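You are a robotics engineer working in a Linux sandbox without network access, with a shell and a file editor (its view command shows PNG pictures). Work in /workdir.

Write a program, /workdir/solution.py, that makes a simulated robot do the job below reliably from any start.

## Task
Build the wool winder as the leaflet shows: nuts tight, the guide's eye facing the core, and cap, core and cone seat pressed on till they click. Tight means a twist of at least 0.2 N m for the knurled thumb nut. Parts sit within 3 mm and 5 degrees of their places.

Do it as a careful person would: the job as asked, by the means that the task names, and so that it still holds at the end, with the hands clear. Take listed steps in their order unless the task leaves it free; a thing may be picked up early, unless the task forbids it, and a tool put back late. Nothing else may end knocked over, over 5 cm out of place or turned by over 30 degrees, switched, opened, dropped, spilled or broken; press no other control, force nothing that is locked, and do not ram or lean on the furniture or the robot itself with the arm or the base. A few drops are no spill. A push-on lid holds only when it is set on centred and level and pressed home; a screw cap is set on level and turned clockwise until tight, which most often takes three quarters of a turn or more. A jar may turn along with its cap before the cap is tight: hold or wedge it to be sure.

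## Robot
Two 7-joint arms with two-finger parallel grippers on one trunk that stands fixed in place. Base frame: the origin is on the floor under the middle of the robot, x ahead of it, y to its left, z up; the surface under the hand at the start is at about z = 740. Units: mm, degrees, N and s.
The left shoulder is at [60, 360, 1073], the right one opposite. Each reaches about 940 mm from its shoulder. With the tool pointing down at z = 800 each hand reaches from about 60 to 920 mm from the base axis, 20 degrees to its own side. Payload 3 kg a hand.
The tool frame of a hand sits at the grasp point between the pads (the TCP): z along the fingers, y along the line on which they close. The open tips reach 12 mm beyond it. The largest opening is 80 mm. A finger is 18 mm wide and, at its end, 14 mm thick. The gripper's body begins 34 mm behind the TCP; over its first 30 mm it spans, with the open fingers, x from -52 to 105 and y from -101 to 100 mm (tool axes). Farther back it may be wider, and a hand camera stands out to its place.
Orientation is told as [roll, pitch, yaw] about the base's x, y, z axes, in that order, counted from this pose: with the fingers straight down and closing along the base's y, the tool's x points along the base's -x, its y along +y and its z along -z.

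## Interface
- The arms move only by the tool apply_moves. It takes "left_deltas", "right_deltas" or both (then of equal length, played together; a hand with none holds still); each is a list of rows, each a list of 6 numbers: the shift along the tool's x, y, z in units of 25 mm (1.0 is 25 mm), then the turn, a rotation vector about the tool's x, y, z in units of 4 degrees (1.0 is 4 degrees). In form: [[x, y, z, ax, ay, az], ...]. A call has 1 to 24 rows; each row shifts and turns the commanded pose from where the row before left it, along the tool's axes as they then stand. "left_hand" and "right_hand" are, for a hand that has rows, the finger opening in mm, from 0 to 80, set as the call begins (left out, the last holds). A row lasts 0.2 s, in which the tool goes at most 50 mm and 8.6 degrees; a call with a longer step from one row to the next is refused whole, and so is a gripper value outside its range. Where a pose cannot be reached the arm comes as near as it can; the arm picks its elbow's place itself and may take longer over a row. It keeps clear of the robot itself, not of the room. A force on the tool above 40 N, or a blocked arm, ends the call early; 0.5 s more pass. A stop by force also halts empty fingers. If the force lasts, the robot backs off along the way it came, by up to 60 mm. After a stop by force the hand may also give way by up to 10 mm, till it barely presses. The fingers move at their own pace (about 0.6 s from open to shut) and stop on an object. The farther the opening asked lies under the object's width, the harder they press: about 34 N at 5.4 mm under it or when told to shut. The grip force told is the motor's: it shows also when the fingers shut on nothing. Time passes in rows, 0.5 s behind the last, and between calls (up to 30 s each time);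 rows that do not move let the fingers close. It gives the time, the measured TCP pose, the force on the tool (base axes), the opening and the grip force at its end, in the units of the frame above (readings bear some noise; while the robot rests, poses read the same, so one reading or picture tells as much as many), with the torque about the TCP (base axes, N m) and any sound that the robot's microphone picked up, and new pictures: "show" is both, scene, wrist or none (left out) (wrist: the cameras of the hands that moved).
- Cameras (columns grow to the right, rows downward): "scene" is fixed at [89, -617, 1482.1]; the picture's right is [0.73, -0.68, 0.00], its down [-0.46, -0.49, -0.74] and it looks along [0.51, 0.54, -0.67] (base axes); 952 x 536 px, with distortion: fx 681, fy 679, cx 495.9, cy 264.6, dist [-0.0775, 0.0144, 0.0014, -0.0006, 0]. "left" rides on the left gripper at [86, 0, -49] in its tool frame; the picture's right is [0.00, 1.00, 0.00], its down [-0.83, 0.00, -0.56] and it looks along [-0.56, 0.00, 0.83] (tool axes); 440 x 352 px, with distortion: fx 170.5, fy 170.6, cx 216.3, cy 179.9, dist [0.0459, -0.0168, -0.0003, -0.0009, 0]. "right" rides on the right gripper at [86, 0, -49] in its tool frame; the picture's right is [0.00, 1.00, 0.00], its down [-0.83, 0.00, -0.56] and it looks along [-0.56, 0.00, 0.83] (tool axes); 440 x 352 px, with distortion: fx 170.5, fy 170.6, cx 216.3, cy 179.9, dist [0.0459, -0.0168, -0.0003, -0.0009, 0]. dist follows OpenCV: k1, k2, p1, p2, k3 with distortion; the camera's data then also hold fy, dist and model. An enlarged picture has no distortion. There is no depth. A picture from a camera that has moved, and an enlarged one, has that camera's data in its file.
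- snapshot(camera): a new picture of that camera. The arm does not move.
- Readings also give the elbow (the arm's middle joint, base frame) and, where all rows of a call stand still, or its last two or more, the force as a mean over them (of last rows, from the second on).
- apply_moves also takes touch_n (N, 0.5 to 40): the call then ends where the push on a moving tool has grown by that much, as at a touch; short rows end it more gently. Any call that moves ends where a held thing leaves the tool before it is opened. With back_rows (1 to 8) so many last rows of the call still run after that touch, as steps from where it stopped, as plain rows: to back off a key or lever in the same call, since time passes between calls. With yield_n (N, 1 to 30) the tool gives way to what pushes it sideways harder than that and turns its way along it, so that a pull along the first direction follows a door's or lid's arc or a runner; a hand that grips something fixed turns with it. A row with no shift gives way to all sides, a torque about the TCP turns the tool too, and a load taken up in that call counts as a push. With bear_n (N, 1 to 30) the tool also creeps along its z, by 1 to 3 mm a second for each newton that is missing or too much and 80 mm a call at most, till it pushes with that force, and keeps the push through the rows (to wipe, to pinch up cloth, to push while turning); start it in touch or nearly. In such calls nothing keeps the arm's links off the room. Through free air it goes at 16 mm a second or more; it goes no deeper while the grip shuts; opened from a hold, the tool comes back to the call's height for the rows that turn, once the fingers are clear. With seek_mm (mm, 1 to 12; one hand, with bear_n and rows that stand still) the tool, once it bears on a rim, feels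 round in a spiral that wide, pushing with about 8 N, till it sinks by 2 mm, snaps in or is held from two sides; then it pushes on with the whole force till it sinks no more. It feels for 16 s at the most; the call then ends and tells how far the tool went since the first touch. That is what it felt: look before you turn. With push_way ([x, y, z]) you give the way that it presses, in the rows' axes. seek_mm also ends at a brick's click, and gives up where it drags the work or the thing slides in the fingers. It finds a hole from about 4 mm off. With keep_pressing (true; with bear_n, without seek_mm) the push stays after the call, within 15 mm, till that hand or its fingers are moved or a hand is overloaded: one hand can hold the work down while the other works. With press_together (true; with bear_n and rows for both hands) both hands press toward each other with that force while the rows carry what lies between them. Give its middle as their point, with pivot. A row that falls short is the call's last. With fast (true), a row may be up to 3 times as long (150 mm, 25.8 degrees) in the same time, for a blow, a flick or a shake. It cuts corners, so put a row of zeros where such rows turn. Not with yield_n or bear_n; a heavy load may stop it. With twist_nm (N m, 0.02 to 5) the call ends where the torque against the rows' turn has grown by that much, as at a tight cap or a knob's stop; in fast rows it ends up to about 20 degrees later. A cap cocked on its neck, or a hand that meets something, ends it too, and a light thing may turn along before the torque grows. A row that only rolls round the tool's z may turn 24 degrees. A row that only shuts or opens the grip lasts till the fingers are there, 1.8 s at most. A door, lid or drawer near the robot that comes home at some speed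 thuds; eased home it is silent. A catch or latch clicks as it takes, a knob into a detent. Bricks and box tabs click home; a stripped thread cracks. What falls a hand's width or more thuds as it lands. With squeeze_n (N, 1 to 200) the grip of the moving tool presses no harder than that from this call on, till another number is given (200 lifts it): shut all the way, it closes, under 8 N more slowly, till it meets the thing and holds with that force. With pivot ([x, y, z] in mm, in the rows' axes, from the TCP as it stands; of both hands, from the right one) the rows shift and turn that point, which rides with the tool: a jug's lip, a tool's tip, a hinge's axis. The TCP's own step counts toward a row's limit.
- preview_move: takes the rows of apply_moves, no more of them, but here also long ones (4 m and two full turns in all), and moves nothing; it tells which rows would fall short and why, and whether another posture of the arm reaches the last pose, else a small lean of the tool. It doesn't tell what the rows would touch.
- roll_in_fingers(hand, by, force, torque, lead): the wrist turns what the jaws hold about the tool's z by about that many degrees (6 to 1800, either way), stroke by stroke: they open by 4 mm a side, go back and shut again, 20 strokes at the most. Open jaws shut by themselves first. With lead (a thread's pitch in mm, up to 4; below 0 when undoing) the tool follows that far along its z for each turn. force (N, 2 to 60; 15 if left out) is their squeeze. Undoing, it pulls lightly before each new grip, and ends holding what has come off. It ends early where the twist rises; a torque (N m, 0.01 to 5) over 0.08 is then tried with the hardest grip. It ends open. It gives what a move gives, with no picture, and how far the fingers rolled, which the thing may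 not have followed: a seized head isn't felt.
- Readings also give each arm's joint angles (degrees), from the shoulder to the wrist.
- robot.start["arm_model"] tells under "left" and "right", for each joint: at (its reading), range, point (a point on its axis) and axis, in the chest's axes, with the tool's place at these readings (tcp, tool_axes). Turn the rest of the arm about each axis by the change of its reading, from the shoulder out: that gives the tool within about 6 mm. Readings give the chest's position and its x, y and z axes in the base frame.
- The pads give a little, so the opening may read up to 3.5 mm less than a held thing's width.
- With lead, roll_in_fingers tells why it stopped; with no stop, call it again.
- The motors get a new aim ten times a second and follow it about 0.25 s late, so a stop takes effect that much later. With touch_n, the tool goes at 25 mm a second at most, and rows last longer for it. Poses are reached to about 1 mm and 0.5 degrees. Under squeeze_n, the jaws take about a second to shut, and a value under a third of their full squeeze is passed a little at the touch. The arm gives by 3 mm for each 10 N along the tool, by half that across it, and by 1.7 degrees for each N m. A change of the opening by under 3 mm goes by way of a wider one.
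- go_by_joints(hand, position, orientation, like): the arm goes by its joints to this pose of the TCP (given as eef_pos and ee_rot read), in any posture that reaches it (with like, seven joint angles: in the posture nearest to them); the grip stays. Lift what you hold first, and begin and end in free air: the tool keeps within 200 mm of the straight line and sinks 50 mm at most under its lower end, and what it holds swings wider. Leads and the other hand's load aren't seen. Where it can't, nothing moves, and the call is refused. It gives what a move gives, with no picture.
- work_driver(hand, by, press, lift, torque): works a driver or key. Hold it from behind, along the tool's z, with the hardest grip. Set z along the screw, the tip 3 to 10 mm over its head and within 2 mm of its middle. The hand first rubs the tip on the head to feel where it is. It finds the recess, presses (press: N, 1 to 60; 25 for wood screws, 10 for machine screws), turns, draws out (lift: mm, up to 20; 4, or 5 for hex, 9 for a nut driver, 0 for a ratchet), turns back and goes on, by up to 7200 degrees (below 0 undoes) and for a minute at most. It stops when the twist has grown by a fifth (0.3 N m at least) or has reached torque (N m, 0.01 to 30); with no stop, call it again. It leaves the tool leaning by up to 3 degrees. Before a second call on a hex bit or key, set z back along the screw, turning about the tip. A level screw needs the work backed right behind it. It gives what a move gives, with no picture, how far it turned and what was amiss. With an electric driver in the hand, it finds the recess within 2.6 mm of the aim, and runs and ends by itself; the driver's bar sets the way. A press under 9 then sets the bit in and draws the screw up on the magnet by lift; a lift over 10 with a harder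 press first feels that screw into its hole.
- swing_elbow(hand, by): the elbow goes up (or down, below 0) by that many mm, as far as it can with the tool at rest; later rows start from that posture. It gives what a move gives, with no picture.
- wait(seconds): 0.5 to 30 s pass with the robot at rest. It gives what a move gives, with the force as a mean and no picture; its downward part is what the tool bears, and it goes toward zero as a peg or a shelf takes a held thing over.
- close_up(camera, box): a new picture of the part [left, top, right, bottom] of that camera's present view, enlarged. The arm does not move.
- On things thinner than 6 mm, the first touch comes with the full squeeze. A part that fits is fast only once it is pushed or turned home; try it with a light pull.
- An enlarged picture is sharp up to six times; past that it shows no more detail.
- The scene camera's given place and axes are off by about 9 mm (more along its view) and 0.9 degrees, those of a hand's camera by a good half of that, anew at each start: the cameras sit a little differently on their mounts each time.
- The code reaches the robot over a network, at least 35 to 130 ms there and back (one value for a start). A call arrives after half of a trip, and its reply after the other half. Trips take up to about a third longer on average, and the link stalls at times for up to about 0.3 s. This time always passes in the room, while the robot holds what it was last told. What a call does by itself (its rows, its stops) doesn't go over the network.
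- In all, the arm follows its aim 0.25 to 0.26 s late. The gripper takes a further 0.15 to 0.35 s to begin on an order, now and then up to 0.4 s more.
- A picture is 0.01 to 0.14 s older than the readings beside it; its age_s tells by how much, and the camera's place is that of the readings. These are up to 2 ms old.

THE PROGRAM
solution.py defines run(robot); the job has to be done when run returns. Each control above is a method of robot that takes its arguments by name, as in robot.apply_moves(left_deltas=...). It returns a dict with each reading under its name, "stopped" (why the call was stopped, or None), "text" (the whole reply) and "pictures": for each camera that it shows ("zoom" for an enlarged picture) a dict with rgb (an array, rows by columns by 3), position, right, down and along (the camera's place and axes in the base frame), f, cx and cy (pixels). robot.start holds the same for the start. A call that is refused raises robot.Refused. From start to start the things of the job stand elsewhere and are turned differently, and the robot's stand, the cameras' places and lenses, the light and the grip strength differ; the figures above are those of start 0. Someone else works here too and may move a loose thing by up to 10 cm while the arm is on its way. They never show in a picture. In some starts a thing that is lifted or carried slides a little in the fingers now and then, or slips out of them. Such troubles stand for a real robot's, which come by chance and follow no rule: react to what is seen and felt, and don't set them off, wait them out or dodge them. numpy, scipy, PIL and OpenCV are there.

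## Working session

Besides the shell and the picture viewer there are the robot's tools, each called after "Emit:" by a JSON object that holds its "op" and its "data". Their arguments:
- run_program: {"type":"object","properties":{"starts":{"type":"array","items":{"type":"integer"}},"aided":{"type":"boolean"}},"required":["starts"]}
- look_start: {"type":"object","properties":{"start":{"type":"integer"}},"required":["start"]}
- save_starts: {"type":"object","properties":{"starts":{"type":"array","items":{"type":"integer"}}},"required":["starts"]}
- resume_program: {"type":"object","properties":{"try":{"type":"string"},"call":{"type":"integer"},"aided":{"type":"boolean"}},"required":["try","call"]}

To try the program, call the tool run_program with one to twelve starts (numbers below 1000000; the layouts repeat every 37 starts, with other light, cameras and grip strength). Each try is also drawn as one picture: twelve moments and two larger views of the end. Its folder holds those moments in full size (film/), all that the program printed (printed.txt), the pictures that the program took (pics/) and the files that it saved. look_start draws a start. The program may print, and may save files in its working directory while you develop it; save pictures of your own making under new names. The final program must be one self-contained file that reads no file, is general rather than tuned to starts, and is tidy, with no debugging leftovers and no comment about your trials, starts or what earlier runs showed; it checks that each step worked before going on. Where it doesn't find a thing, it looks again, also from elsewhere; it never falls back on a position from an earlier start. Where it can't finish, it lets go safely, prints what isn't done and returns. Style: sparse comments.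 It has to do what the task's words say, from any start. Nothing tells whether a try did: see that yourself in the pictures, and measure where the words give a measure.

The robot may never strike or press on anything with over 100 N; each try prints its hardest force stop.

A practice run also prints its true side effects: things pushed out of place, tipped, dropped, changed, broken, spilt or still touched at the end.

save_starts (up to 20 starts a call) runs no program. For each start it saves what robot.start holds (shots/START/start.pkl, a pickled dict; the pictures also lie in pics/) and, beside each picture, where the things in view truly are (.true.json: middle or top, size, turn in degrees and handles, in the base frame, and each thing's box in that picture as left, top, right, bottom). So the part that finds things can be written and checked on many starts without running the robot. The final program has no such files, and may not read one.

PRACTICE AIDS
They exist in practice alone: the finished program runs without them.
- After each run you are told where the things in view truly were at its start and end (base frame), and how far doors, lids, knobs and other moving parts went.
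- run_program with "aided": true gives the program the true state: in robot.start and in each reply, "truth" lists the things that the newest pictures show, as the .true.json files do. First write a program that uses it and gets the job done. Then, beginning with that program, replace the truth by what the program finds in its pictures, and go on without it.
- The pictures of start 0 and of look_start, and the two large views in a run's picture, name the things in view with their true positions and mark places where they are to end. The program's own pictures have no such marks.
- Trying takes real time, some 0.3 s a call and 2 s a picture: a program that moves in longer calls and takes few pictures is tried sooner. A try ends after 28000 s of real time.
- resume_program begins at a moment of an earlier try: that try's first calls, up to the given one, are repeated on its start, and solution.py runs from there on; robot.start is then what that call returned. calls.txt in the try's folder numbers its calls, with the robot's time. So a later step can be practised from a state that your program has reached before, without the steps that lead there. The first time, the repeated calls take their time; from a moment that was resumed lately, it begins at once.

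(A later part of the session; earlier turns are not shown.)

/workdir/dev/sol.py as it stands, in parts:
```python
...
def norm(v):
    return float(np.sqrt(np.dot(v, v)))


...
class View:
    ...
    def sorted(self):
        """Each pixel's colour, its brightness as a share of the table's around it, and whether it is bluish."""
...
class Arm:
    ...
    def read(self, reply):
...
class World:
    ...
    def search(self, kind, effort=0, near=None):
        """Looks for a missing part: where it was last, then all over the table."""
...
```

```bash
cd /workdir/dev; cat m_vision.py; cat hook.py; cat tr.sh; cat dbg.py
```

```text
# ---------------------------------------------------------------- pictures

# log(red / green) and log(blue / green) of each colour, with the table's as the camera's white balance
TABLE_CHROMA = np.array([-0.25, -0.21])
CHROMAS = [('table', -0.25, -0.21), ('table', -0.43, -0.38), ('plain', 0.0, 0.0), ('plain', 0.0, -0.1),
           ('blue', -0.3, 0.24), ('blue', -0.55, 0.35), ('teal', -0.8, 0.0), ('teal', -1.3, 0.02),
           ('green', -0.85, -0.75), ('yellow', 0.2, -1.15), ('yellow', 0.3, -1.7), ('red', 0.9, -0.7),
           ('red', 0.65, -0.15), ('red', 1.2, -0.2), ('wood', 0.28, -0.5)]
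COLOURS = ['table', 'blue', 'plain', 'teal', 'green', 'yellow', 'red', 'wood']
FAINT = 0.25
WIDE = (4, 3, 2, 1.4, 0.9, 0.6)


def chroma_of(rgb):
    soft = cv2.GaussianBlur(rgb.astype(np.float32), (0, 0), 0.8) + 5
    return np.log(soft[..., ::2] / soft[..., 1:2]), soft.mean(2)


class Camera:
    """What is known of a hand's camera: how it sits on its mount and how it shows the table."""

    def __init__(self):
        self.mount, self.tint, self.light = np.zeros(7), np.zeros(2), 140.0

    def balance(self, views):
        """Takes the commonest colour right in front of the robot for the table's."""
        chroma, light = (np.concatenate(x) for x in zip(*(chroma_of(view.rgb) for view in views)))
        table = (abs(np.concatenate([view.spots for view in views])[..., :2] - (580, 0)) < (220, 380)).all(-1)
        for _ in range(2):
            table = np.linalg.norm(chroma - np.median(chroma[table], 0), axis=-1) < 0.13
        self.tint, self.light = np.median(chroma[table], 0) - TABLE_CHROMA, np.median(light[table])


class View:
    """A picture without distortion and the camera that took it."""

    def __init__(self, picture, camera, hand):
        self.rgb, self.camera, self.hand = np.ascontiguousarray(picture['rgb']), camera, hand
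        self.f, self.c = picture['f'], np.array([picture['cx'], picture['cy']])
        axes = Rotation.from_matrix(np.c_[picture['right'], picture['down'], picture['along']])
        self.given = Pose(picture['position'], axes.as_matrix())
        self.size = np.array(self.rgb.shape[1::-1])
        self.blockers = [hand]
        self.soft = cv2.GaussianBlur(np.sqrt(self.rgb.astype(np.float32) + 12), (0, 0), 0.9)
        self.update()

    def update(self):
        mount = self.camera.mount
        self.pose = self.given @ Pose(mount[:3], turn(mount[3:6]))
        self.focal = self.f * (1 + mount[6] / 100)

    def sorted(self):
        """Each pixel's colour, its brightness as a share of the table's around it, and whether it is bluish."""
        chroma, light = chroma_of(self.rgb)
        chroma -= self.camera.tint.astype(np.float32)
        nearest = np.argmin([(chroma[..., 0] - a) ** 2 + (chroma[..., 1] - b) ** 2 for _, a, b in CHROMAS], 0)
        names = np.array([COLOURS.index(name) for name, _, _ in CHROMAS], np.uint8)[nearest]
        names[(self.rgb[..., 0] > 250) & (names == COLOURS.index('table'))] = COLOURS.index('plain')  # burnt-out white
        table = ((names == COLOURS.index('table')) & (light > 35)).astype(np.float32)
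        weight, total = (cv2.blur(x, (151, 151)) for x in (table, table * light))
        tone = light * (weight + 0.01) / (total + 0.008 * self.camera.light)
        names[(tone < 0.3) & (names <= COLOURS.index('blue'))] = COLOURS.index('plain')
        return names, tone, (chroma[..., 1] - chroma[..., 0] > 0.13) & (tone > 0.5)

    def grain(self):
        """The way of the edge at each pixel, as a doubled angle, with a length under one."""
        gx, gy = (cv2.Sobel(self.soft, -1, a, 1 - a, scale=1 / 8) for a in (1, 0))
        xx, yy, xy = (gx * gx).sum(2), (gy * gy).sum(2), (gx * gy).sum(2)
        return np.dstack([xx - yy, 2 * xy]) / (xx + yy + FAINT ** 2)[..., None]

    def mask(self, *colours):
        return np.isin(COLOURS, colours)[self.sorted[0]]

    def project(self, points):
        q = (np.asarray(points, float) - self.pose.p) @ self.pose.R
        scale = self.focal / np.maximum(q[..., 2], 1.0)
        return np.stack([q[..., 0] * scale + self.c[0], q[..., 1] * scale + self.c[1]], -1)

    def rays(self, pixels):
        d = (np.asarray(pixels, float) - self.c) / self.focal
        return np.concatenate([d, np.ones_like(d[..., :1])], -1) @ self.pose.R.T

    def on_level(self, pixels, z):
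        d = self.rays(pixels)
        return self.pose.p + d * (z - self.pose.p[2]) / np.minimum(d[..., 2:], -1e-3)

    @property
    def spots(self):
        """Where each pixel's ray meets the table's plane."""
        return self.on_level(np.indices(self.size[::-1]).transpose(1, 2, 0)[..., ::-1], TABLE)

    def scale(self, point):
        """Pixels per mm at a point."""
        return self.focal / max((point - self.pose.p) @ self.pose.axis, 1.0)

    def inside(self, pixels, border=2):
        return ((pixels >= border) & (pixels <= self.size - 1 - border)).all(-1)

    def shows(self, points, border=2):
        """The share of these points that lie in the picture."""
        return self.inside(self.project(points), border).mean()

    def sees(self, points):
        """The share of these points that lie in the picture and behind nothing."""
        seen = self.inside(self.project(points))
        for shape, pose in self.blockers:
            seen[seen] = ~shape.hides(pose.inv(points[seen]), pose.inv(self.pose.p), 0.3)
        return seen.mean()

    def showing(self, mask):
        """This view with a mask for its picture."""
        view = copy.copy(self)
        view.soft = cv2.GaussianBlur(np.dstack([mask * np.float32(3)] * 3), (0, 0), 1.2)
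        return view

    def silhouette(self, shape, pose):
        mask = np.zeros(self.size[::-1], np.uint8)
        pixels = (np.clip(self.project(pose(shape.corners)), -2e4, 2e4) * 16).astype(np.int32)
        for piece in np.split(pixels, np.cumsum([len(piece) for piece in shape.pieces[:-1]], dtype=int)):
            cv2.fillConvexPoly(mask, cv2.convexHull(piece), 1, shift=4)
        return mask.view(bool)


class Edges:
    """Where a picture should show the edges of a shape, and what it shows across them."""

    STEP = 0.5

    def __init__(self, view, shape, pose):
        eye = pose.inv(view.pose.p)
        points, tangents = shape.edges(eye)
        world = pose(points)
        pixels = view.project(world)
        along = view.project(world + tangents @ pose.R.T * 0.1) - pixels
        self.scale = view.scale(world.mean(0))
        keep = view.inside(pixels, 3) & (np.linalg.norm(along, axis=1) > 0.025 * self.scale)
        keep[keep] = ~shape.hides(points[keep], eye)
        for other, place in view.blockers:
            keep[keep] = ~other.hides(place.inv(world[keep]), place.inv(view.pose.p), 0.3)
        self.view, self.points = view, points[keep]
        self.world, self.pixels, self.normals = world[keep], pixels[keep], unit(along[keep][:, ::-1] * [1, -1])
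        self.offsets = self.strength = self.ridge = None

    def support(self, shifts=((0, 0, 0),)):
        """For each shift, how well the picture's edges follow the shape's: about 0 for chance, 1 at best."""
        if len(self.points) < 8:
            return np.zeros(len(shifts))
        some = slice(None, None, len(self.points) // 200 + 1)
        view, (nx, ny) = self.view, self.normals[some].T
        points, shifts = np.float32(view.pose.inv(self.world[some])), np.float32(np.array(shifts) @ view.pose.R)
        x, y, z = (points[:, i] + shifts[:, [i]] for i in range(3))
        x, y = (np.float32(view.focal) * q / z + np.float32(c) for q, c in zip((x, y), view.c))
        grain = cv2.remap(view.grain, x, y, cv2.INTER_LINEAR).reshape(len(shifts), -1)
        return grain @ np.float32(np.c_[nx * nx - ny * ny, 2 * nx * ny]).ravel() / len(points)

    def sample(self, reach):
        half = int(max(reach * self.scale, 3) / self.STEP) + 2
        self.offsets = np.arange(-half, half + 1) * self.STEP
        steps = np.arange(-half - 1, half + 2) * self.STEP
        x, y = (np.float32(self.pixels[:, [i]] + steps * self.normals[:, [i]]) for i in (0, 1))
        nx, ny = np.float32(self.normals.T[..., None])
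        profile = sum(cv2.remap(self.view.soft, x + k * ny, y - k * nx, cv2.INTER_CUBIC,
                                borderMode=cv2.BORDER_REPLICATE) for k in (-1.6, 0, 1.6)) / 3
        self.strength = s = np.sqrt((profile[:, 2:] - profile[:, :-2]) ** 2 @ np.ones(3, np.float32))
        self.ridge = np.zeros_like(s)
        self.ridge[:, 1:-1] = np.sqrt(s[:, 1:-1]) * ((s[:, 1:-1] >= s[:, :-2]) & (s[:, 1:-1] > s[:, 2:]))
        return self

    def shift(self, pose):
        return ((self.view.project(pose(self.points)) - self.pixels) * self.normals).sum(1)

    def peaks(self, around, spread):
        """For each point the offset of the best edge near an offset, and its weight."""
        s = self.strength
        merit = self.ridge * np.exp(-0.5 * ((self.offsets - around[:, None]).astype(np.float32) / spread) ** 2)
        k = np.clip(merit.argmax(1), 1, s.shape[1] - 2)
        i = np.arange(len(k))
        a, b, c = s[i, k - 1], s[i, k], s[i, k + 1]
        offset = self.offsets[k] + self.STEP * np.clip((c - a) / np.maximum(2 * (2 * b - a - c), 1e-6), -1, 1)
        return offset, b ** 2 / (b ** 2 + FAINT ** 2) * (self.ridge[i, k] > 0)


def support(views, kind, pose):
    edges = [Edges(view, kind.shape, pose) for view in views]
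    return sum(e.support()[0] * len(e.points) for e in edges) / max(sum(len(e.points) for e in edges), 1)


def snap(view, kind, poses, radius, ways=((1, 0, 0), (0, 1, 0))):
    """The pose, among these and their shifts along two ways, whose edges the picture shows best."""
    step = max(1.5 / view.scale(poses[0](kind.middle)), radius / 24)
    count = int(radius / step)
    grid = (np.indices((2 * count + 1,) * 2).reshape(2, -1).T - count) * step
    grid = grid[np.hypot(*grid.T) <= radius]
    shifts, toll = grid @ np.array(ways, float), 0.03 * (grid ** 2).sum(1) / max(radius, 1) ** 2
    scores = np.array([Edges(view, kind.shape, pose).support(shifts) - toll for pose in poses])
    i, k = np.unravel_index(scores.argmax(), scores.shape)
    return poses[i].shifted(shifts[k])


def adjust(views, shape, place, spreads, reaches, x=None):
    """Fits the argument of place, which gives the shape's pose, to the edges in the views."""
    prior = 1 / np.array(spreads, float) ** 2
    x = np.zeros(len(prior)) if x is None else x
    for reach in reaches:
        pose = place(x)
        edges = [e.sample(2 * reach) for e in (Edges(view, shape, pose) for view in views) if len(e.points)]
        if not edges:
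            break
        J = np.array([np.concatenate([e.shift(pose) for e in edges])
                      for pose in map(place, x + 0.02 * np.eye(len(x)))]).T / 0.02
        counts = [len(e.points) for e in edges]
        scale = np.repeat([e.scale for e in edges], counts)
        noise = np.maximum(0.3 * scale, 1.2) * max(reach, 1)
        d = np.zeros(len(x))
        for _ in range(4):
            now = np.split(J @ d, np.cumsum(counts)[:-1])
            offset, weight = np.hstack([e.peaks(c, max(reach * e.scale, 1.2)) for e, c in zip(edges, now)])
            weight = weight / (noise * (1 + ((offset - J @ d) / np.maximum(reach * scale / 2, 0.6)) ** 2)) ** 2
            d = np.linalg.solve(J.T @ (J * weight[:, None]) + np.diag(prior), J.T @ (weight * offset) - prior * x)
        x = x + d
    place(x)
    return x


def refine(views, kind, pose, spreads, axes=np.eye(3), reaches=(1.6, 0.9, 0.6)):
    """Fits a pose; the spreads tell how far it may shift along the axes and turn about them."""
    middle = pose(kind.middle)

    def place(x):
        vector = axes @ x[3:]
        if not kind.period:
            vector = vector - pose.axis * (vector @ pose.axis)
        return pose.turned(vector, middle).shifted(axes @ x[:3])

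    return place(adjust(views, kind.shape, place, spreads, reaches))


def spins(kind, pose, step, span=None):
    """The pose turned about the part's own axis, in steps."""
    span = kind.period if span is None else span
    return [pose @ Pose(R=rot_z(a)) for a in np.arange(-span / 2, span / 2 + 0.1, step)]


def centre_of(mask):
    x, y, w, h = cv2.boundingRect(mask.view(np.uint8))
    m = cv2.moments(mask[y:y + h + 1, x:x + w + 1].astype(np.uint8), True)
    return np.array([m['m10'], m['m01']]) / max(m['m00'], 1) + [x, y]


class Blob:
    """A patch of a part's main colour; where the picture is not 'telling', a part could hide."""

    def __init__(self, view, mask, telling):
        self.view, self.mask, self.telling = view, mask, telling | mask
        self.centre = centre_of(mask)

    def shown(self, kind, pose):
        return self.view.silhouette(kind.patch, pose) & self.telling

    def overlap(self, kind, pose):
        whole = self.view.silhouette(kind.patch, pose)
        shown = whole & self.telling
        share = np.count_nonzero(shown) / max(np.count_nonzero(whole), 1)
        return np.count_nonzero(shown & self.mask) / np.count_nonzero(shown | self.mask) * min(1, 0.3 + share)

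    def place(self, kind, pose):
        """The pose shifted on its level till the part covers the patch."""
        middle = pose(kind.middle)
        aim = self.view.on_level(self.centre, middle[2])
        pose = pose.shifted(aim - middle)
        for _ in range(2):
            shown = self.shown(kind, pose)
            if shown.any():
                pose = pose.shifted(aim - self.view.on_level(centre_of(shown), middle[2]))
        return pose

    def fits_tone(self, kind):
        tone = np.percentile(self.view.sorted[1][self.mask], 60)
        return float(np.clip(1 - 3 * max(kind.tone[0] - tone, tone - kind.tone[1]), 0.3, 1))


def disc_of(radius):
    return cv2.getStructuringElement(cv2.MORPH_ELLIPSE, (2 * int(radius) + 1,) * 2)


# ---- development hook
import pickle as _pickle, time as _time, traceback as _tb
np.set_printoptions(precision=2, suppress=True, linewidth=200)
class _Logged:
    def __init__(s, robot):
        s._r, s.start, s.Refused, s.log, s.clock = robot, robot.start, robot.Refused, open('log.pkl', 'wb'), robot.start['clock']
        s.truth = {}
        s._put('start', {}, robot.start)
    def _put(s, name, k, r):
        r = dict(r)
        r['pictures'] = {n: {**p, 'rgb': cv2.imencode('.png', np.ascontiguousarray(p['rgb']))[1]} for n, p in (r.get('pictures') or {}).items()}
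        _pickle.dump((name, k, r), s.log); s.log.flush()
    def __getattr__(s, name):
        def call(**k):
            r = getattr(s._r, name)(**k)
            s.clock = r.get('clock', s.clock); s.n = s.__dict__.get('n', 0) + 1
            s._put(name, k, r)
            return r
        return call
_notes = open('notes.txt', 'w') if __name__ != 'sol' else None
def _fmt(w):
    if isinstance(w, (float, np.floating)): return round(float(w), 2)
    if isinstance(w, (tuple, list)): return '(' + ' '.join(str(_fmt(x)) for x in w) + ')'
    return w
def note(*words):
    print('[%d %.0fs]' % (ROBOT.__dict__.get('n', 0), ROBOT.clock), *map(_fmt, words), file=_notes, flush=True)
cv2.setNumThreads(1)
_KINDS = {k.name: k for k in PARTS + (BASE, LEAFLET, WALL, RACK, STAND)}
def _state(job):
    w = job.world; P = lambda p: p and (p.p, p.R)
    return dict(things=[(t.kind.name, P(t.pose), {k.name: v for k, v in t.scores.items()}, t.seat and job.seats.index(t.seat)) for t in w.things],
                done=[s.done for s in job.seats], table=w.table,
                arms=[(vars(a.camera), P(a.base), P(a.aim), P(a.pose), a.width, a.load and w.things.index(a.load), P(a.grip), a.held_width) for a in w.arms])
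def _restore(job, st, live=False):
    w = job.world; P = lambda p: p and Pose(*p)
    w.things, w.table, w.surveyed = [], st['table'], True
    for name, pose, scores, seat in st['things']:
        t = Thing(_KINDS[name], P(pose)); t.scores = {_KINDS[k]: v for k, v in scores.items()}; w.things.append(t)
        if seat is not None: t.seat = job.seats[seat]; t.seat.thing = t
    for s, d in zip(job.seats, st['done']): s.done = d
    w.base, w.rack = w.parts(BASE)[0], w.parts(RACK)[0]
    for a, (cam, base, aim, pose, width, load, grip, held) in zip(w.arms, st['arms']):
        vars(a.camera).update(cam); a.base = P(base)
        if not live: a.aim, a.pose, a.width = P(aim), P(pose), width
        a.load, a.grip, a.held_width = (None if load is None else w.things[load]), P(grip), held
def _saving(f):
    def g(self, *a, **k):
        if type(ROBOT).__name__ != 'Replay':
            _pickle.dump(_state(self), open('state_%d.pkl' % ROBOT.__dict__.get('n', 0), 'wb'))
        if f.__name__ != 'recover': note('==', f.__name__, a[0].kind.name)
        return f(self, *a, **k)
    return g
for _n in ('fit', 'press', 'screw', 'recover'): setattr(Job, _n, _saving(getattr(Job, _n)))
_run = run
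def run(robot):
    global ROBOT
    ROBOT = robot if type(robot).__name__ == 'Replay' else _Logged(robot)
    t = _time.process_time()
    try:
        _run(ROBOT)
    except Exception:
        if type(robot).__name__ == 'Replay': raise
        note(_tb.format_exc()); print(_tb.format_exc()[-600:])
    print('cpu %.0f s, clock %.0f s' % (_time.process_time() - t, ROBOT.clock))
#!/bin/bash
# tr.sh run [max]: the troubles of a run in short
grep -E "DROP|TROUBLE|search|study|comb|drag|set down|meeting|settled" /workdir/runs/$1/notes.txt | grep -v purpose | sed -E 's/ \(\(left.*//; s/TROUBLE Trouble//; s/ [0-9]+s\]/]/; s/ +/ /g; s/\((thumb nut|tension disc|axle cap|spacer|tension spring|crank|core|platter|yarn guide|cone seat|yellow gear) (-?[0-9.]+)\)/\2/g; s/(\.[0-9])[0-9]/\1/g; s/clock.*//' | awk '{k=$0; sub(/^\[[0-9]+\] /,"",k); if (k ~ /^search/) {printf "s%s ", $NF} else print $0}' | cut -c1-140 | head -${2:-30}
import pickle,sys,time,glob
from sol import *
from mont import mont
np.set_printoptions(precision=2,suppress=True,linewidth=170)
PAL=dict(table=(90,140,90),plain=(255,255,255),blue=(255,80,0),teal=(255,255,0),green=(0,255,0),yellow=(0,255,255),red=(0,0,255),wood=(0,120,200))
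def labels(v):
    n,t=v.sorted[:2];im=np.zeros(v.rgb.shape,np.uint8)
    for k,c in PAL.items():im[n==COLOURS.index(k)]=c
    im[(n==2)&(t<.62)]=(0,0,0);return im
def draw(v,items,z=1,im=None):
    im=cv2.resize(v.rgb[...,::-1] if im is None else im,None,fx=z,fy=z,interpolation=cv2.INTER_CUBIC)
    for shape,pose in items:
        e=Edges(v,shape,pose)
        for p in e.pixels: cv2.circle(im,tuple((((p+.5)*z-.5)*8).astype(int)),8,(255,0,255),-1,cv2.LINE_AA,3)
    return im
def load(run): return pickle.load(open(glob.glob(f'/workdir/runs/{run}')[0]+'/log.pkl','rb'))
def calls(run):
    f=open(sorted(glob.glob(f'/workdir/runs/{run}'))[-1]+'/log.pkl','rb');out=[]
    while True:
        try: out.append(pickle.load(f))
        except Exception: return out
def opened(r):
    r=dict(r);r['pictures']={n:{**p,'rgb':cv2.imdecode(p['rgb'],1)} for n,p in r['pictures'].items()};return r
class End(BaseException): pass
class Replay:
    replayed=True
    class Refused(Exception):pass
    def __init__(s,run,stop=10**9):
        s.L=calls(run);s.start=opened(s.L[0][2]);s.n=0;s.clock=0;s.stop=stop
    def __getattr__(s,name):
        def call(**k):
            s.n+=1
            if s.n>=min(len(s.L),s.stop): raise End()
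            if name=='preview_move' and s.L[s.n][0]!=name: s.n-=1;return {'text':''}
            while s.L[s.n][0]!=name and (name=='close_up' or s.L[s.n][0]=='preview_move'): s.n+=1
            if s.L[s.n][0]!=name:
                s.n-=1;m=s.n
                while s.L[m][0] not in('apply_moves','start'):m-=1
                return opened(s.L[m][2])
            r=s.L[s.n][2];s.clock=r.get('clock',s.clock);return opened(r)
        return call
NAMES={'large white gear':WHITE_GEAR,'yellow gear':YELLOW_GEAR,'small orange gear':ORANGE_GEAR,'black spacer':SPACER,'gear cover':COVER,'red crank':CRANK,'black platter':PLATTER,'yarn guide':GUIDE,'white tension disc':DISC,'tension spring':SPRING,'black axle cap':CAP,'teal core':CORE,'knurled thumb nut':NUT}
def truths(L):
    out=[]
    for n,k,r in L:
        for t in r.get('truth') or []:
            kind=NAMES.get(t['name'],CONE if 'cone' in t['name'] else None)
            if kind and not any(k is kind and norm(c-t['centre'])<3 for k,c,_ in out): out.append((kind,np.array(t['centre']),t))
    return out
def compare(w,L):
    T=truths(L);bad=[];err=[]
    for kind,c,t in T:
        x=min(w.parts(),key=lambda x:norm(x.centre-c));d=norm(x.centre-c)
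        if x.kind is not kind: bad.append(f'{kind.name} as {x.kind.name}'+str({k.name[:9]:round(float(v),2) for k,v in x.scores.items()}))
        if d>(7 if kind is CRANK else 3.5): bad.append(f'{kind.name}{c} off {d:.0f}')
        elif kind is not CRANK: err.append(d)
    print(len(T),'true',len(w.parts()),'found; mean err %.2f max %.2f'%(np.mean(err),np.max(err)),'min score',np.round(min(t.scores[t.kind] or 9 for t in w.parts()),2),bad)

import sol
_h=open('/workdir/dev/hook.py').read();exec(_h[_h.index('_KINDS = '):_h.index('def _saving')])
sol.note=lambda *a:print(*[round(float(w),2) if isinstance(w,(float,np.floating)) else w for w in a])
class Still:
    class Refused(Exception):pass
    "answers previews only"
    def __init__(s,run): s.start=opened(calls(run)[0][2])
    def preview_move(s,**k): return {'text':''}
def job_at(run,n,replay=False):
    r=Replay(run) if replay else Still(run)
    j=Job(r);_restore(j,pickle.load(open(sorted(glob.glob(f'/workdir/runs/{run}'))[-1]+f'/state_{n}.pkl','rb')))
    if replay: r.n=n
    return j
_job_at=job_at
def job_at(run,n,replay=False):
    j=_job_at(run,n,replay)
    if not replay:
        for a in j.world.arms:
            def play(rows,opening=None,a=a,**k):
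                for row in np.array(rows): a.aim=a.aim@Pose(row[:3]*25,turn(row[3:]*4))
                a.pose=a.aim
                if a.load:a.load.pose=a.pose@a.grip
                return True
            a.play=play
    return j
```

```bash
cd /workdir/dev; ./tr.sh 036_start32 400 | cut -c1-220 | tail -150; cat jumps.py; cat t9.py
```

```text
[35] study (0.8) [ 664.1 -183.2 767.2] [-0.1 0.0 0.9]
[121] settled -0.5 
[285] meeting [ 570. -100. 904.4] [-0.0 0.9 -0.1] [-0.3 -0.1 -0.9] [569.8 27.1 903.4] [-0.0 -0.9 -0.1] [-0.1 0.1 -0.9] 0
[384] ('the tension spring is not on its seat')
s0 [392] comb tension spring 0.4 [ 656.4 -110.3 758.0] [-1. 0.0 0. ] (2.0 2.0 2.0)
[399] study (0.1 0.2 0.6) [ 554.5 -144.9 792.5] [-0.5 -0.0 0.8]
[422] ('the tension spring is not on its seat')
s0 [429] comb tension spring 0.2 [603.6 -94.9 789.9 ] [-0.9 0.2 -0.0] (2.0 2.0 2.0)
[437] study (0.2 0.2 0.6) [ 516.5 -111.4 746.6] [ 0.4 0.8 -0.1 ]
[437] drag tension spring right [ 516.5 -111.4 754.0] [-41.5 17.2 0. ]
[442] ('the tension spring could not be taken')
s0 [469] study () None None
[477] study () None None
s0 [499] study () None None
[510] study () None None
[521] study () None None
s1 [545] study () None None
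[552] study (0.3 0.1 0.5) [ 515.2 -111.1 746.2] [ 0.4 0.8 -0.0]
[552] drag tension spring right [ 515.2 -111.1 752.9] [-31.8 31.8 0. ]
[557] ('the tension spring could not be taken')
s0 [584] study () None None
[593] study () None None
s0 [615] study () None None
[624] study () None None
s1 [648] study () None None
[654] study (0.2 0.3 0.6) [ 515.6 -111.6 745.7 ] [ 0.6 0.7 -0.0]
[654] drag tension spring right [ 515.6 -111.6 753.0] [-41.5 17.2 0. ]
[659] ('the tension spring could not be taken')
s0 [687] study () None None
[695] study () None None
s0 [717] study () None None
s1 [741] study () None None
[747] study (0.2 0.2 0.6) [ 517.8 -112.1 747.4] [ 0.5 0.8 -0.1 ]
[747] drag tension spring right [ 517.8 -112.1 754.8] [-41.5 17.2 0. ]
[752] ('the tension spring could not be taken')
s0 [779] study () None None
s0 [801] study () None None
[810] study () None None
s1 [834] study () None None
[840] study (0.1 0.1 0.6) [ 515.1 -111.0 745. ] [-0.4 -0.8 0.0]
[840] drag tension spring right [ 515.1 -111.0 751.7] [-31.8 31.8 0. ]
[845] ('the tension spring could not be taken')
s0 [854] study (0.3 0.3 0.6) [ 508.3 -102.3 745.9] [0.5 0.8 0.0]
[854] drag tension spring left [ 508.3 -102.3 752.8] [-31.8 31.8 0. ]
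[859] ('the tension spring could not be taken')
s0 [867] study (0.2 0.3 0.5) [502.0 -94.3 746.7] [ 0.4 0.9 -0.0]
[868] drag tension spring right [502.0 -94.3 753.6] [-31.8 31.8 0. ]
[873] ('the tension spring could not be taken')
s0 [880] TROUBLE Blocked('the left arm did not get through')
[886] TROUBLE Blocked('the left arm did not get through')
import glob,re,sys,numpy as np
tot={}
for f in sorted(glob.glob('/workdir/runs/0[23][0-9]_*/notes.txt')):
    if int(f.split('/')[3][:3])<25: continue
    L=open(f).read().split('\n');kind=None
    for i,l in enumerate(L):
        m=re.search(r'grasp (left|right) (.*) tcp',l)
        if m: kind=m.group(2)
        m=re.search(r'load \(([^)]*)\) \[([^\]]*)\] \[([^\]]*)\]',l)
        if m:
            fits=[float(x) for x in m.group(1).split()];d=np.array(m.group(2).split(),float);r=np.array(m.group(3).split(),float)
            tot.setdefault(kind,[0,0])[0]+=1
            if np.linalg.norm(d)>3:
                tot[kind][1]+=1
                if kind in sys.argv[1:]:
                    nxt=[re.sub(r'\s+',' ',re.sub(r'force \[[^\]]*\]|clock.*|^\[[^\]]*\]','',x))[:44] for x in L[i+1:i+9] if re.search('lowered|sought|set down|TROUBLE',x)][:3]
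                    print(f.split('/')[3],l.split()[0],kind[-6:],fits,d.round(1),round(r[1]),'|'.join(nxt))
print(tot)
from dbg import *
import sol
j=job_at('036_start32',442);w=j.world;L=calls('036_start32')
def view(n):
    name,k,r=L[n];arm=w.arms[k['camera']=='right']
    m=n
    while L[m][0] not in('apply_moves','go_by_joints'):m-=1
    arm.read(L[m][2])
    return View(opened(r)['pictures']['zoom'],arm.camera,(fingers(round(arm.width)),arm.pose))
ims=[]
for n,c in ((444,(516,-111,747)),(447,(516,-111,747)),(449,(516,-111,747)),(457,(516,-111,747)),(876,(494,-85,747)),(879,(494,-85,747))):
    v=view(n);c=np.array(c,float)
    known,outside=w.covered(v)
    bl=[(b.mask.sum()/v.scale(c)**2,b) for b in w.blobs(v,SPRING,known,outside) if norm(b.centre-v.project(c))/v.scale(c)<15]
    S=[t for t in w.sightings([v],[SPRING,SPACER,CAP],True) if norm(t.centre-c)<20]
    print(n,'scale %.1f'%v.scale(c),[(round(a),round(b.fits_tone(SPRING),2),[round(g[0],2) for g in w.guesses(b,SPRING,True,TABLE)]) for a,b in bl],[(t.kind.name[-6:],round(float(t.scores[t.kind]),2),round(float(t.pose.axis[2]),1)) for t in S[:4]])
    x,y=v.project(c).astype(int);h=int(22*v.scale(c))
    def crop(im): return cv2.resize(cv2.copyMakeBorder(im,h,h,h,h,0)[y:y+2*h,x:x+2*h],(220,220),interpolation=cv2.INTER_NEAREST)
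    lab=labels(v);lab[known]=lab[known]//2+np.uint8([60,0,60])
    ims.append(np.vstack([crop(v.rgb[...,::-1].copy()),crop(lab)]))
cv2.imwrite('/tmp/a.png',np.hstack(ims))
```

```bash
cd /workdir/dev; export OMP_NUM_THREADS=1 OPENBLAS_NUM_THREADS=1; python jumps.py "tension spring" "cone seat" | cut -c1-240; sed -n '/^\[37[0-9] /,/^\[384 /p' ../runs/036_start32/notes.txt | cut -c1-260; grep -n "grasp.*spring" -A12 ../runs/036_start32/notes.txt | cut -c1-240 | head -50
```

```text
027_start48 [929 spring [0.35, 0.36] [-2.3 -0.1  3.2] -20  lowered 33.55 off [-0.52 1.58]| sought 13.53 off [-1.86 0.56] | lowered 13.03 off [-1.96 0.66]
027_start74 [562 spring [0.52, 0.65] [-7.6 -0.1  4.3] 1  set down tension spring -4.11 [ 400.3 -120.
028_start125 [591 e seat [0.13, 0.1, 0.48] [-0.5  0.2 12.8] 0  set down cone seat [ 400.42 -239.7 759.34]| lowered 13.34 off [0.59 0.21]
028_start126 [414 spring [0.25, 0.33] [-3.2  0.3  0.9] -12  set down tension spring [ 422.07 -216.98 75
030_start155 [411 spring [0.39, 0.4] [-3.3  0.3  0.9] -8  lowered 32.39 off [0.11 0.97]| sought -0.9 off [1.9 1. ] 
036_start32 [368 spring [0.38, 0.41] [-8.2 -0.2  3.7] -1  lowered 30.42 off [-0.34 -0.31]| sought 10.79 off [-1.22 -3. ] | lowered -1.41 off [-1.92 -4.4 ]
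036_start70 [437 spring [0.38, 0.42] [-4.4  0.4  2.8] -4  lowered 30.86 off [ 0. -0.8]| sought -3.12 off [-0.62 2.07] 
{'white gear': [85, 2], 'yellow gear': [94, 7], 'orange gear': [81, 2], 'spacer': [181, 1], 'gear cover': [87, 3], 'thumb nut': [279, 3], 'crank': [142, 5], 'platter': [98, 1], 'axle cap': [88, 0], 'core': [80, 3], 'tension disc': [165, 2],
[371 670s]   lowered 30.42 force [-0.1 -0.2 -0.5] off [-0.34 -0.31]
[372 675s]   sought 10.79 force [-0.4 -0.5  0.5] off [-1.22 -3.  ] clock: 675.3
[373 677s]   lowered -1.41 force [-0.8 -1.3 -0.4] off [-1.92 -4.4 ]
[376 679s]   verify tension spring 0.3 [ 1.23 -1.08 -0.06] turn -0.0
[378 682s]   verify tension spring 0.29 [-1.23  0.49 -0.04] turn 0.0
[381 690s]   verify tension spring 0.38 [-0.96 -0.47 -0.08] turn 0.0
[384 699s]   verify tension spring 0.1 [0.96 0.94 0.23] turn -0.0
162:[362 658s] grasp right tension spring tcp in part [-0. -0. 16.] lean 8.0 roll (694.65 -16.25) q7 -36.6
163-[366 663s]   shut 12.7 error [ 0.78 -1.37 -0.21] force [ 0.3 -0.3 -0.5]
164-[368 667s]   load (0.38 0.41) [-8.23 -0.19  3.69] [-0.11 -0.76  0.02]
165-[368 667s]   base shift True [ 0.38 -0.25  0.  ]
166-[368 667s]   verify tension disc 0.83 [-0.71 -0.16  0.12] turn -0.0
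167-[368 667s]   verify tension disc 0.82 [-0.28 -0.14  0.3 ] turn -0.0
168-[371 670s]   lowered 30.42 force [-0.1 -0.2 -0.5] off [-0.34 -0.31]
169-[372 675s]   sought 10.79 force [-0.4 -0.5  0.5] off [-1.22 -3.  ] clock: 675.3
170-[373 677s]   lowered -1.41 force [-0.8 -1.3 -0.4] off [-1.92 -4.4 ]
171-[376 679s]   verify tension spring 0.3 [ 1.23 -1.08 -0.06] turn -0.0
172-[378 682s]   verify tension spring 0.29 [-1.23  0.49 -0.04] turn 0.0
173-[381 690s]   verify tension spring 0.38 [-0.96 -0.47 -0.08] turn 0.0
174-[384 699s]   verify tension spring 0.1 [0.96 0.94 0.23] turn -0.0
--
181:[403 733s] grasp right tension spring tcp in part [ 4.  0. 16.] lean 9.82 roll (426.1 22.4) q7 16.7
182-[406 737s]   shut 12.6 error [-0.26  6.17 -0.05] force [ 1.9 17.4  0.4]
183-[408 740s]   load (0.36 0.26) [ 0.25 -0.13 -0.05] [-0.23 -0.52 -0.1 ]
184-[408 740s]   base shift True [0.27 0.24 0.  ]
185-[408 740s]   verify tension disc 0.96 [-0.77  0.46  0.06] turn -0.0
186-[408 740s]   verify tension disc 0.83 [-0.22  0.23  0.64] turn -0.0
187-[412 744s]   lowered 26.11 force [-1.8 -1.4  0.3] off [ 0.3  -1.15]
188-[413 750s]   sought -0.45 force [-0.6 -1.9  1.5] off [-3.5  -4.24] clock: 749.6
189-[416 752s]   verify tension spring 0.14 [ 0.74 -1.42 -0.14] turn -0.0
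190-[418 755s]   verify tension spring 0.27 [-0.89  1.71 -0.02] turn -0.0
191-[420 757s]   verify tension spring 0.01 [-1.2  -0.76 -0.03] turn -0.0
192-[422 761s]   verify tension spring 0.04 [ 1.79 -1.17 -0.1 ] turn -0.0
193-[422 761s] TROUBLE Trouble('the tension spring is not on its seat') ((left [ 426.7  480.9 1030.7] None) (right [ 555.7 -140.3  873.4] None))
```

```bash
cd /workdir/dev; for r in ../runs/03[46]_*; do grep -A9 "grasp.*tension spring" $r/notes.txt | grep -E "lowered|sought|verify tension spring|load" | sed -E 's/^\[[^]]*\] +//; s/ +/ /g; s/force \[[^]]*\]//; s/clock.*//' | tr '\n' '|' | cut -c1-260; echo " $(basename $r)"; done
```

```text
load (0.52 0.44) [-0.93 0.52 -0.15] [0.02 0.04 0. ]|lowered -0.06  off [ 0.19 -0.2 ]|verify tension spring 0.82 [-0.65 -0. -0.32] turn -0.0|
 034_start151
load (0.48 0.42) [ 0.1 0.16 -0.02] [-0.15 -1.91 -0.02]|lowered -0.02  off [ 0.26 -0.02]|verify tension spring 0.91 [-0.26 -0.26 0.21] turn 0.0|
 034_start387
load (0.33 0.24) [ 0.18 0.24 -0.8 ] [0.05 1.68 0. ]|lowered 0.45  off [0.52 1.01]|verify tension spring 0.7 [-0.93 1.09 -0.19] turn 0.0|
 034_start394
load (0.37 0.39) [1.5 0.06 0.55] [-0.17 12.18 0.1 ]|lowered 15.04  off [ 0.44 -0.62]|sought 14.44  off [ 2.46 -0.64] |load (0.52 0.48) [-0.33 0.06 -1.2 ] [ 0.09 0.34 -0.07]|load (0.38 0.43) [ 0.4 0.15 -0.5 ] [-0.36 9.35 0.19]|lowered 9.35  off [ 0.68 -0.25]|so
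 034_start396
load (0.49 0.34) [-0.44 0.47 0.2 ] [0.2 1.39 0. ]|lowered 0.65  off [0.45 0.27]|verify tension spring 0.76 [-0.59 1.06 -0.52] turn 0.0|
 034_start410
load (0.27 0.25) [-0.02 0.12 -0.17] [ 0.37 -0.36 -0.11]|lowered 14.08  off [ 1.12 -1.11]|sought 0.17  off [-1.82 -0.63] |verify tension spring 0.65 [-0.71 0.28 0.04] turn 0.0|
 034_start427
load (0.43 0.38) [-0.39 -0.36 1.35] [-0.16 -0.63 -0.02]|lowered 0.21  off [-0.08 1.15]|verify tension spring 0.98 [ 0.17 0.48 -0.09] turn 0.0|
 034_start429
load (0.5 0.27) [-1.04 0.5 0.09] [0.12 0.87 0. ]|lowered 0.04  off [-0.27 0.5 ]|verify tension spring 0.82 [-0.95 -0.1 -0.07] turn -0.0|
 034_start430
load (0.47 0.37) [-0.28 0.52 -0.33] [-0.01 0.55 0. ]|lowered -0.01  off [0.4 0.45]|verify tension spring 0.77 [ 0.03 -0.38 0.1 ] turn -0.0|
 034_start432
load (0.31 0.22) [-0.4 0.17 0.04] [ 0.02 1.18 -0. ]|lowered -0.16  off [1.34 0.28]|verify tension spring 0.84 [ 0.77 -0.54 -0.1 ] turn -0.0|
 034_start467
load (0.49 0.28) [-0.21 0.36 -0.5 ] [-0.01 1.04 0. ]|lowered 0.21  off [-0.04 -0.07]|verify tension spring 0.69 [-0.34 -0.18 0.49] turn 0.0|
 034_start60
load (0.27 0.21) [-0.85 0.19 0.01] [-0.07 0.22 0.01]|lowered 14.13  off [ 0.81 -0.53]|sought -0.06  off [2.69 2.1 ] |verify tension spring 0.79 [0.58 1.38 0.16] turn -0.0|
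 034_start62
load (0.51 0.45) [-0.37 0.24 0.22] [-0.04 0.71 -0. ]|lowered 0.09  off [-0.6 0.11]|verify tension spring 0.85 [-0.16 -0.89 0.03] turn 0.0|
 036_start31
load (0.38 0.41) [-8.23 -0.19 3.69] [-0.11 -0.76 0.02]|lowered 30.42  off [-0.34 -0.31]|sought 10.79  off [-1.22 -3. ] |lowered -1.41  off [-1.92 -4.4 ]|verify tension spring 0.3 [ 1.23 -1.08 -0.06] turn -0.0|load (0.36 0.26) [ 0.25 -0.13 -0.05] [-0.23 -0.52 -
 036_start32
load (0.37 0.29) [-0.65 0.24 -0.3 ] [0.02 0.16 0. ]|lowered 13.58  off [-0.19 -1.07]|sought -0.52  off [-0.22 -1.05] |verify tension spring 0.93 [-0.41 -1.26 -0.45] turn -0.0|
 036_start33
load (0.52 0.26) [ 0.04 0.68 -0.19] [0.07 0.06 0. ]|lowered 0.47  off [-0.17 -1.11]|verify tension spring 0.75 [ 0.34 -0.84 -0.42] turn 0.0|
 036_start36
load (0.44 0.38) [-0.57 -0.09 -0.51] [-0.03 -2.01 0. ]|lowered 14.6  off [-1.24 0.51]|sought 0.51  off [0.51 1.99] |verify tension spring 0.88 [-0.05 1.52 -0.14] turn 0.0|
 036_start64
load (0.55 0.3) [-0.61 -0.15 -0.08] [ 0.07 1.04 -0.01]|lowered 0.09  off [ 0.3 -0.76]|verify tension spring 0.86 [-0.71 -0.1 -0.02] turn 0.0|
 036_start65
load (0.46 0.34) [-0.67 -0.02 0.2 ] [-0.03 0.79 0. ]|lowered 13.07  off [-0.46 0.1 ]|sought -0.63  off [-1.08 0.4 ] |verify tension spring 0.78 [-0.74 -0.14 -0.22] turn -0.0|
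 036_start66
load (0.58 0.5) [-0.61 -0.32 0.51] [0.02 0.51 0. ]|lowered -0.42  off [0.56 0.29]|verify tension spring 0.78 [-0.15 -1.03 -0.28] turn -0.0|
 036_start67
load (0.46 0.37) [-0.27 0.33 0.6 ] [-0.04 1.18 0.01]|lowered -0.3  off [0.37 0.54]|verify tension spring 0.69 [-0.58 -0.79 -0.19] turn 0.0|
 036_start69
load (0.38 0.42) [-4.36 0.39 2.8 ] [-0.09 -4.05 -0. ]|lowered 30.86  off [ 0. -0.8]|sought -3.12  off [-0.62 2.07] |verify tension spring 0.96 [-0.15 -1.32 -0.05] turn -0.0|
 036_start70
load (0.46 0.38) [-0.82 0.34 0.08] [ 0.13 -0.24 -0. ]|lowered -0.22  off [0.39 0.5 ]|verify tension spring 0.82 [-0.32 0.45 -0.14] turn -0.0|
 036_start71
load (0.58 0.34) [-0.74 0.51 0.29] [ 0. -2.54 0. ]|load (0.49 0.42) [-0.97 -0.28 0.26] [0.02 0.82 0. ]|lowered -0.15  off [ 0.68 -0.56]|verify tension spring 0.65 [-0.28 -0.84 0.15] turn 0.0|
 036_start72
```

```bash
cd /workdir/dev; cat > offs.py <<'EOF'
import glob,re,sys,numpy as np
rows=[]
for f in sorted(glob.glob('/workdir/runs/0[23][0-9]_*/notes.txt')):
    if int(f.split('/')[3][:3])<24: continue
    L=open(f).read().split('\n');kind=None;last=None;n=0
    for i,l in enumerate(L):
        m=re.search(r'== fit (.*)',l)
        if m: kind=m.group(1);last=None;n=0
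        m=re.search(r'(lowered|sought) (-?[0-9.]+) .*off \[([^\]]*)\]',l)
        if m:
            last=(m.group(1),float(m.group(2)),np.linalg.norm(np.array(m.group(3).split(),float)));n+=1
            nxt=L[i+1]
            if not re.search('lowered|sought',nxt):
                rest=[]
                for x in L[i+1:i+8]:
                    if '==' in x: break
                    rest.append(x)
                bad=[x for x in rest if 'TROUBLE' in x]
                rows.append((kind,last,n,re.sub(r"\(\(left.*|.*TROUBLE",'',bad[0]) if bad else '',f.split('/')[3],l.split()[0]))
for r in sorted(rows,key=lambda r:-r[1][2]):
    if r[1][2]>3.0 or 'not on its' in r[3]: print(r[0],r[1][0],r[1][1],round(r[1][2],1),r[2],r[3],r[4],r[5])
print(len(rows))
EOF
python offs.py | head -90
```

```text
crank sought 36.97 10.5 2  Trouble('the crank did not go on')  024_start39 [329
gear cover sought 3.47 6.4 2  Trouble('the gear cover did not go on')  029_start26 [143
tension spring sought -0.45 5.5 2  Trouble('the tension spring is not on its seat')  036_start32 [413
tension spring lowered -1.41 4.8 3  Trouble('the tension spring is not on its seat')  036_start32 [373
spacer sought -0.96 3.9 2  026_start55 [90
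crank sought -1.37 3.7 6  Trouble('the crank did not go on')  027_start90 [368
tension spring sought -0.06 3.4 2  034_start62 [419
gear cover sought -0.59 3.2 2  029_start159 [131
platter sought -0.06 3.1 2  036_start33 [383
tension spring sought 0.34 3.0 2  034_start396 [428
1401
```

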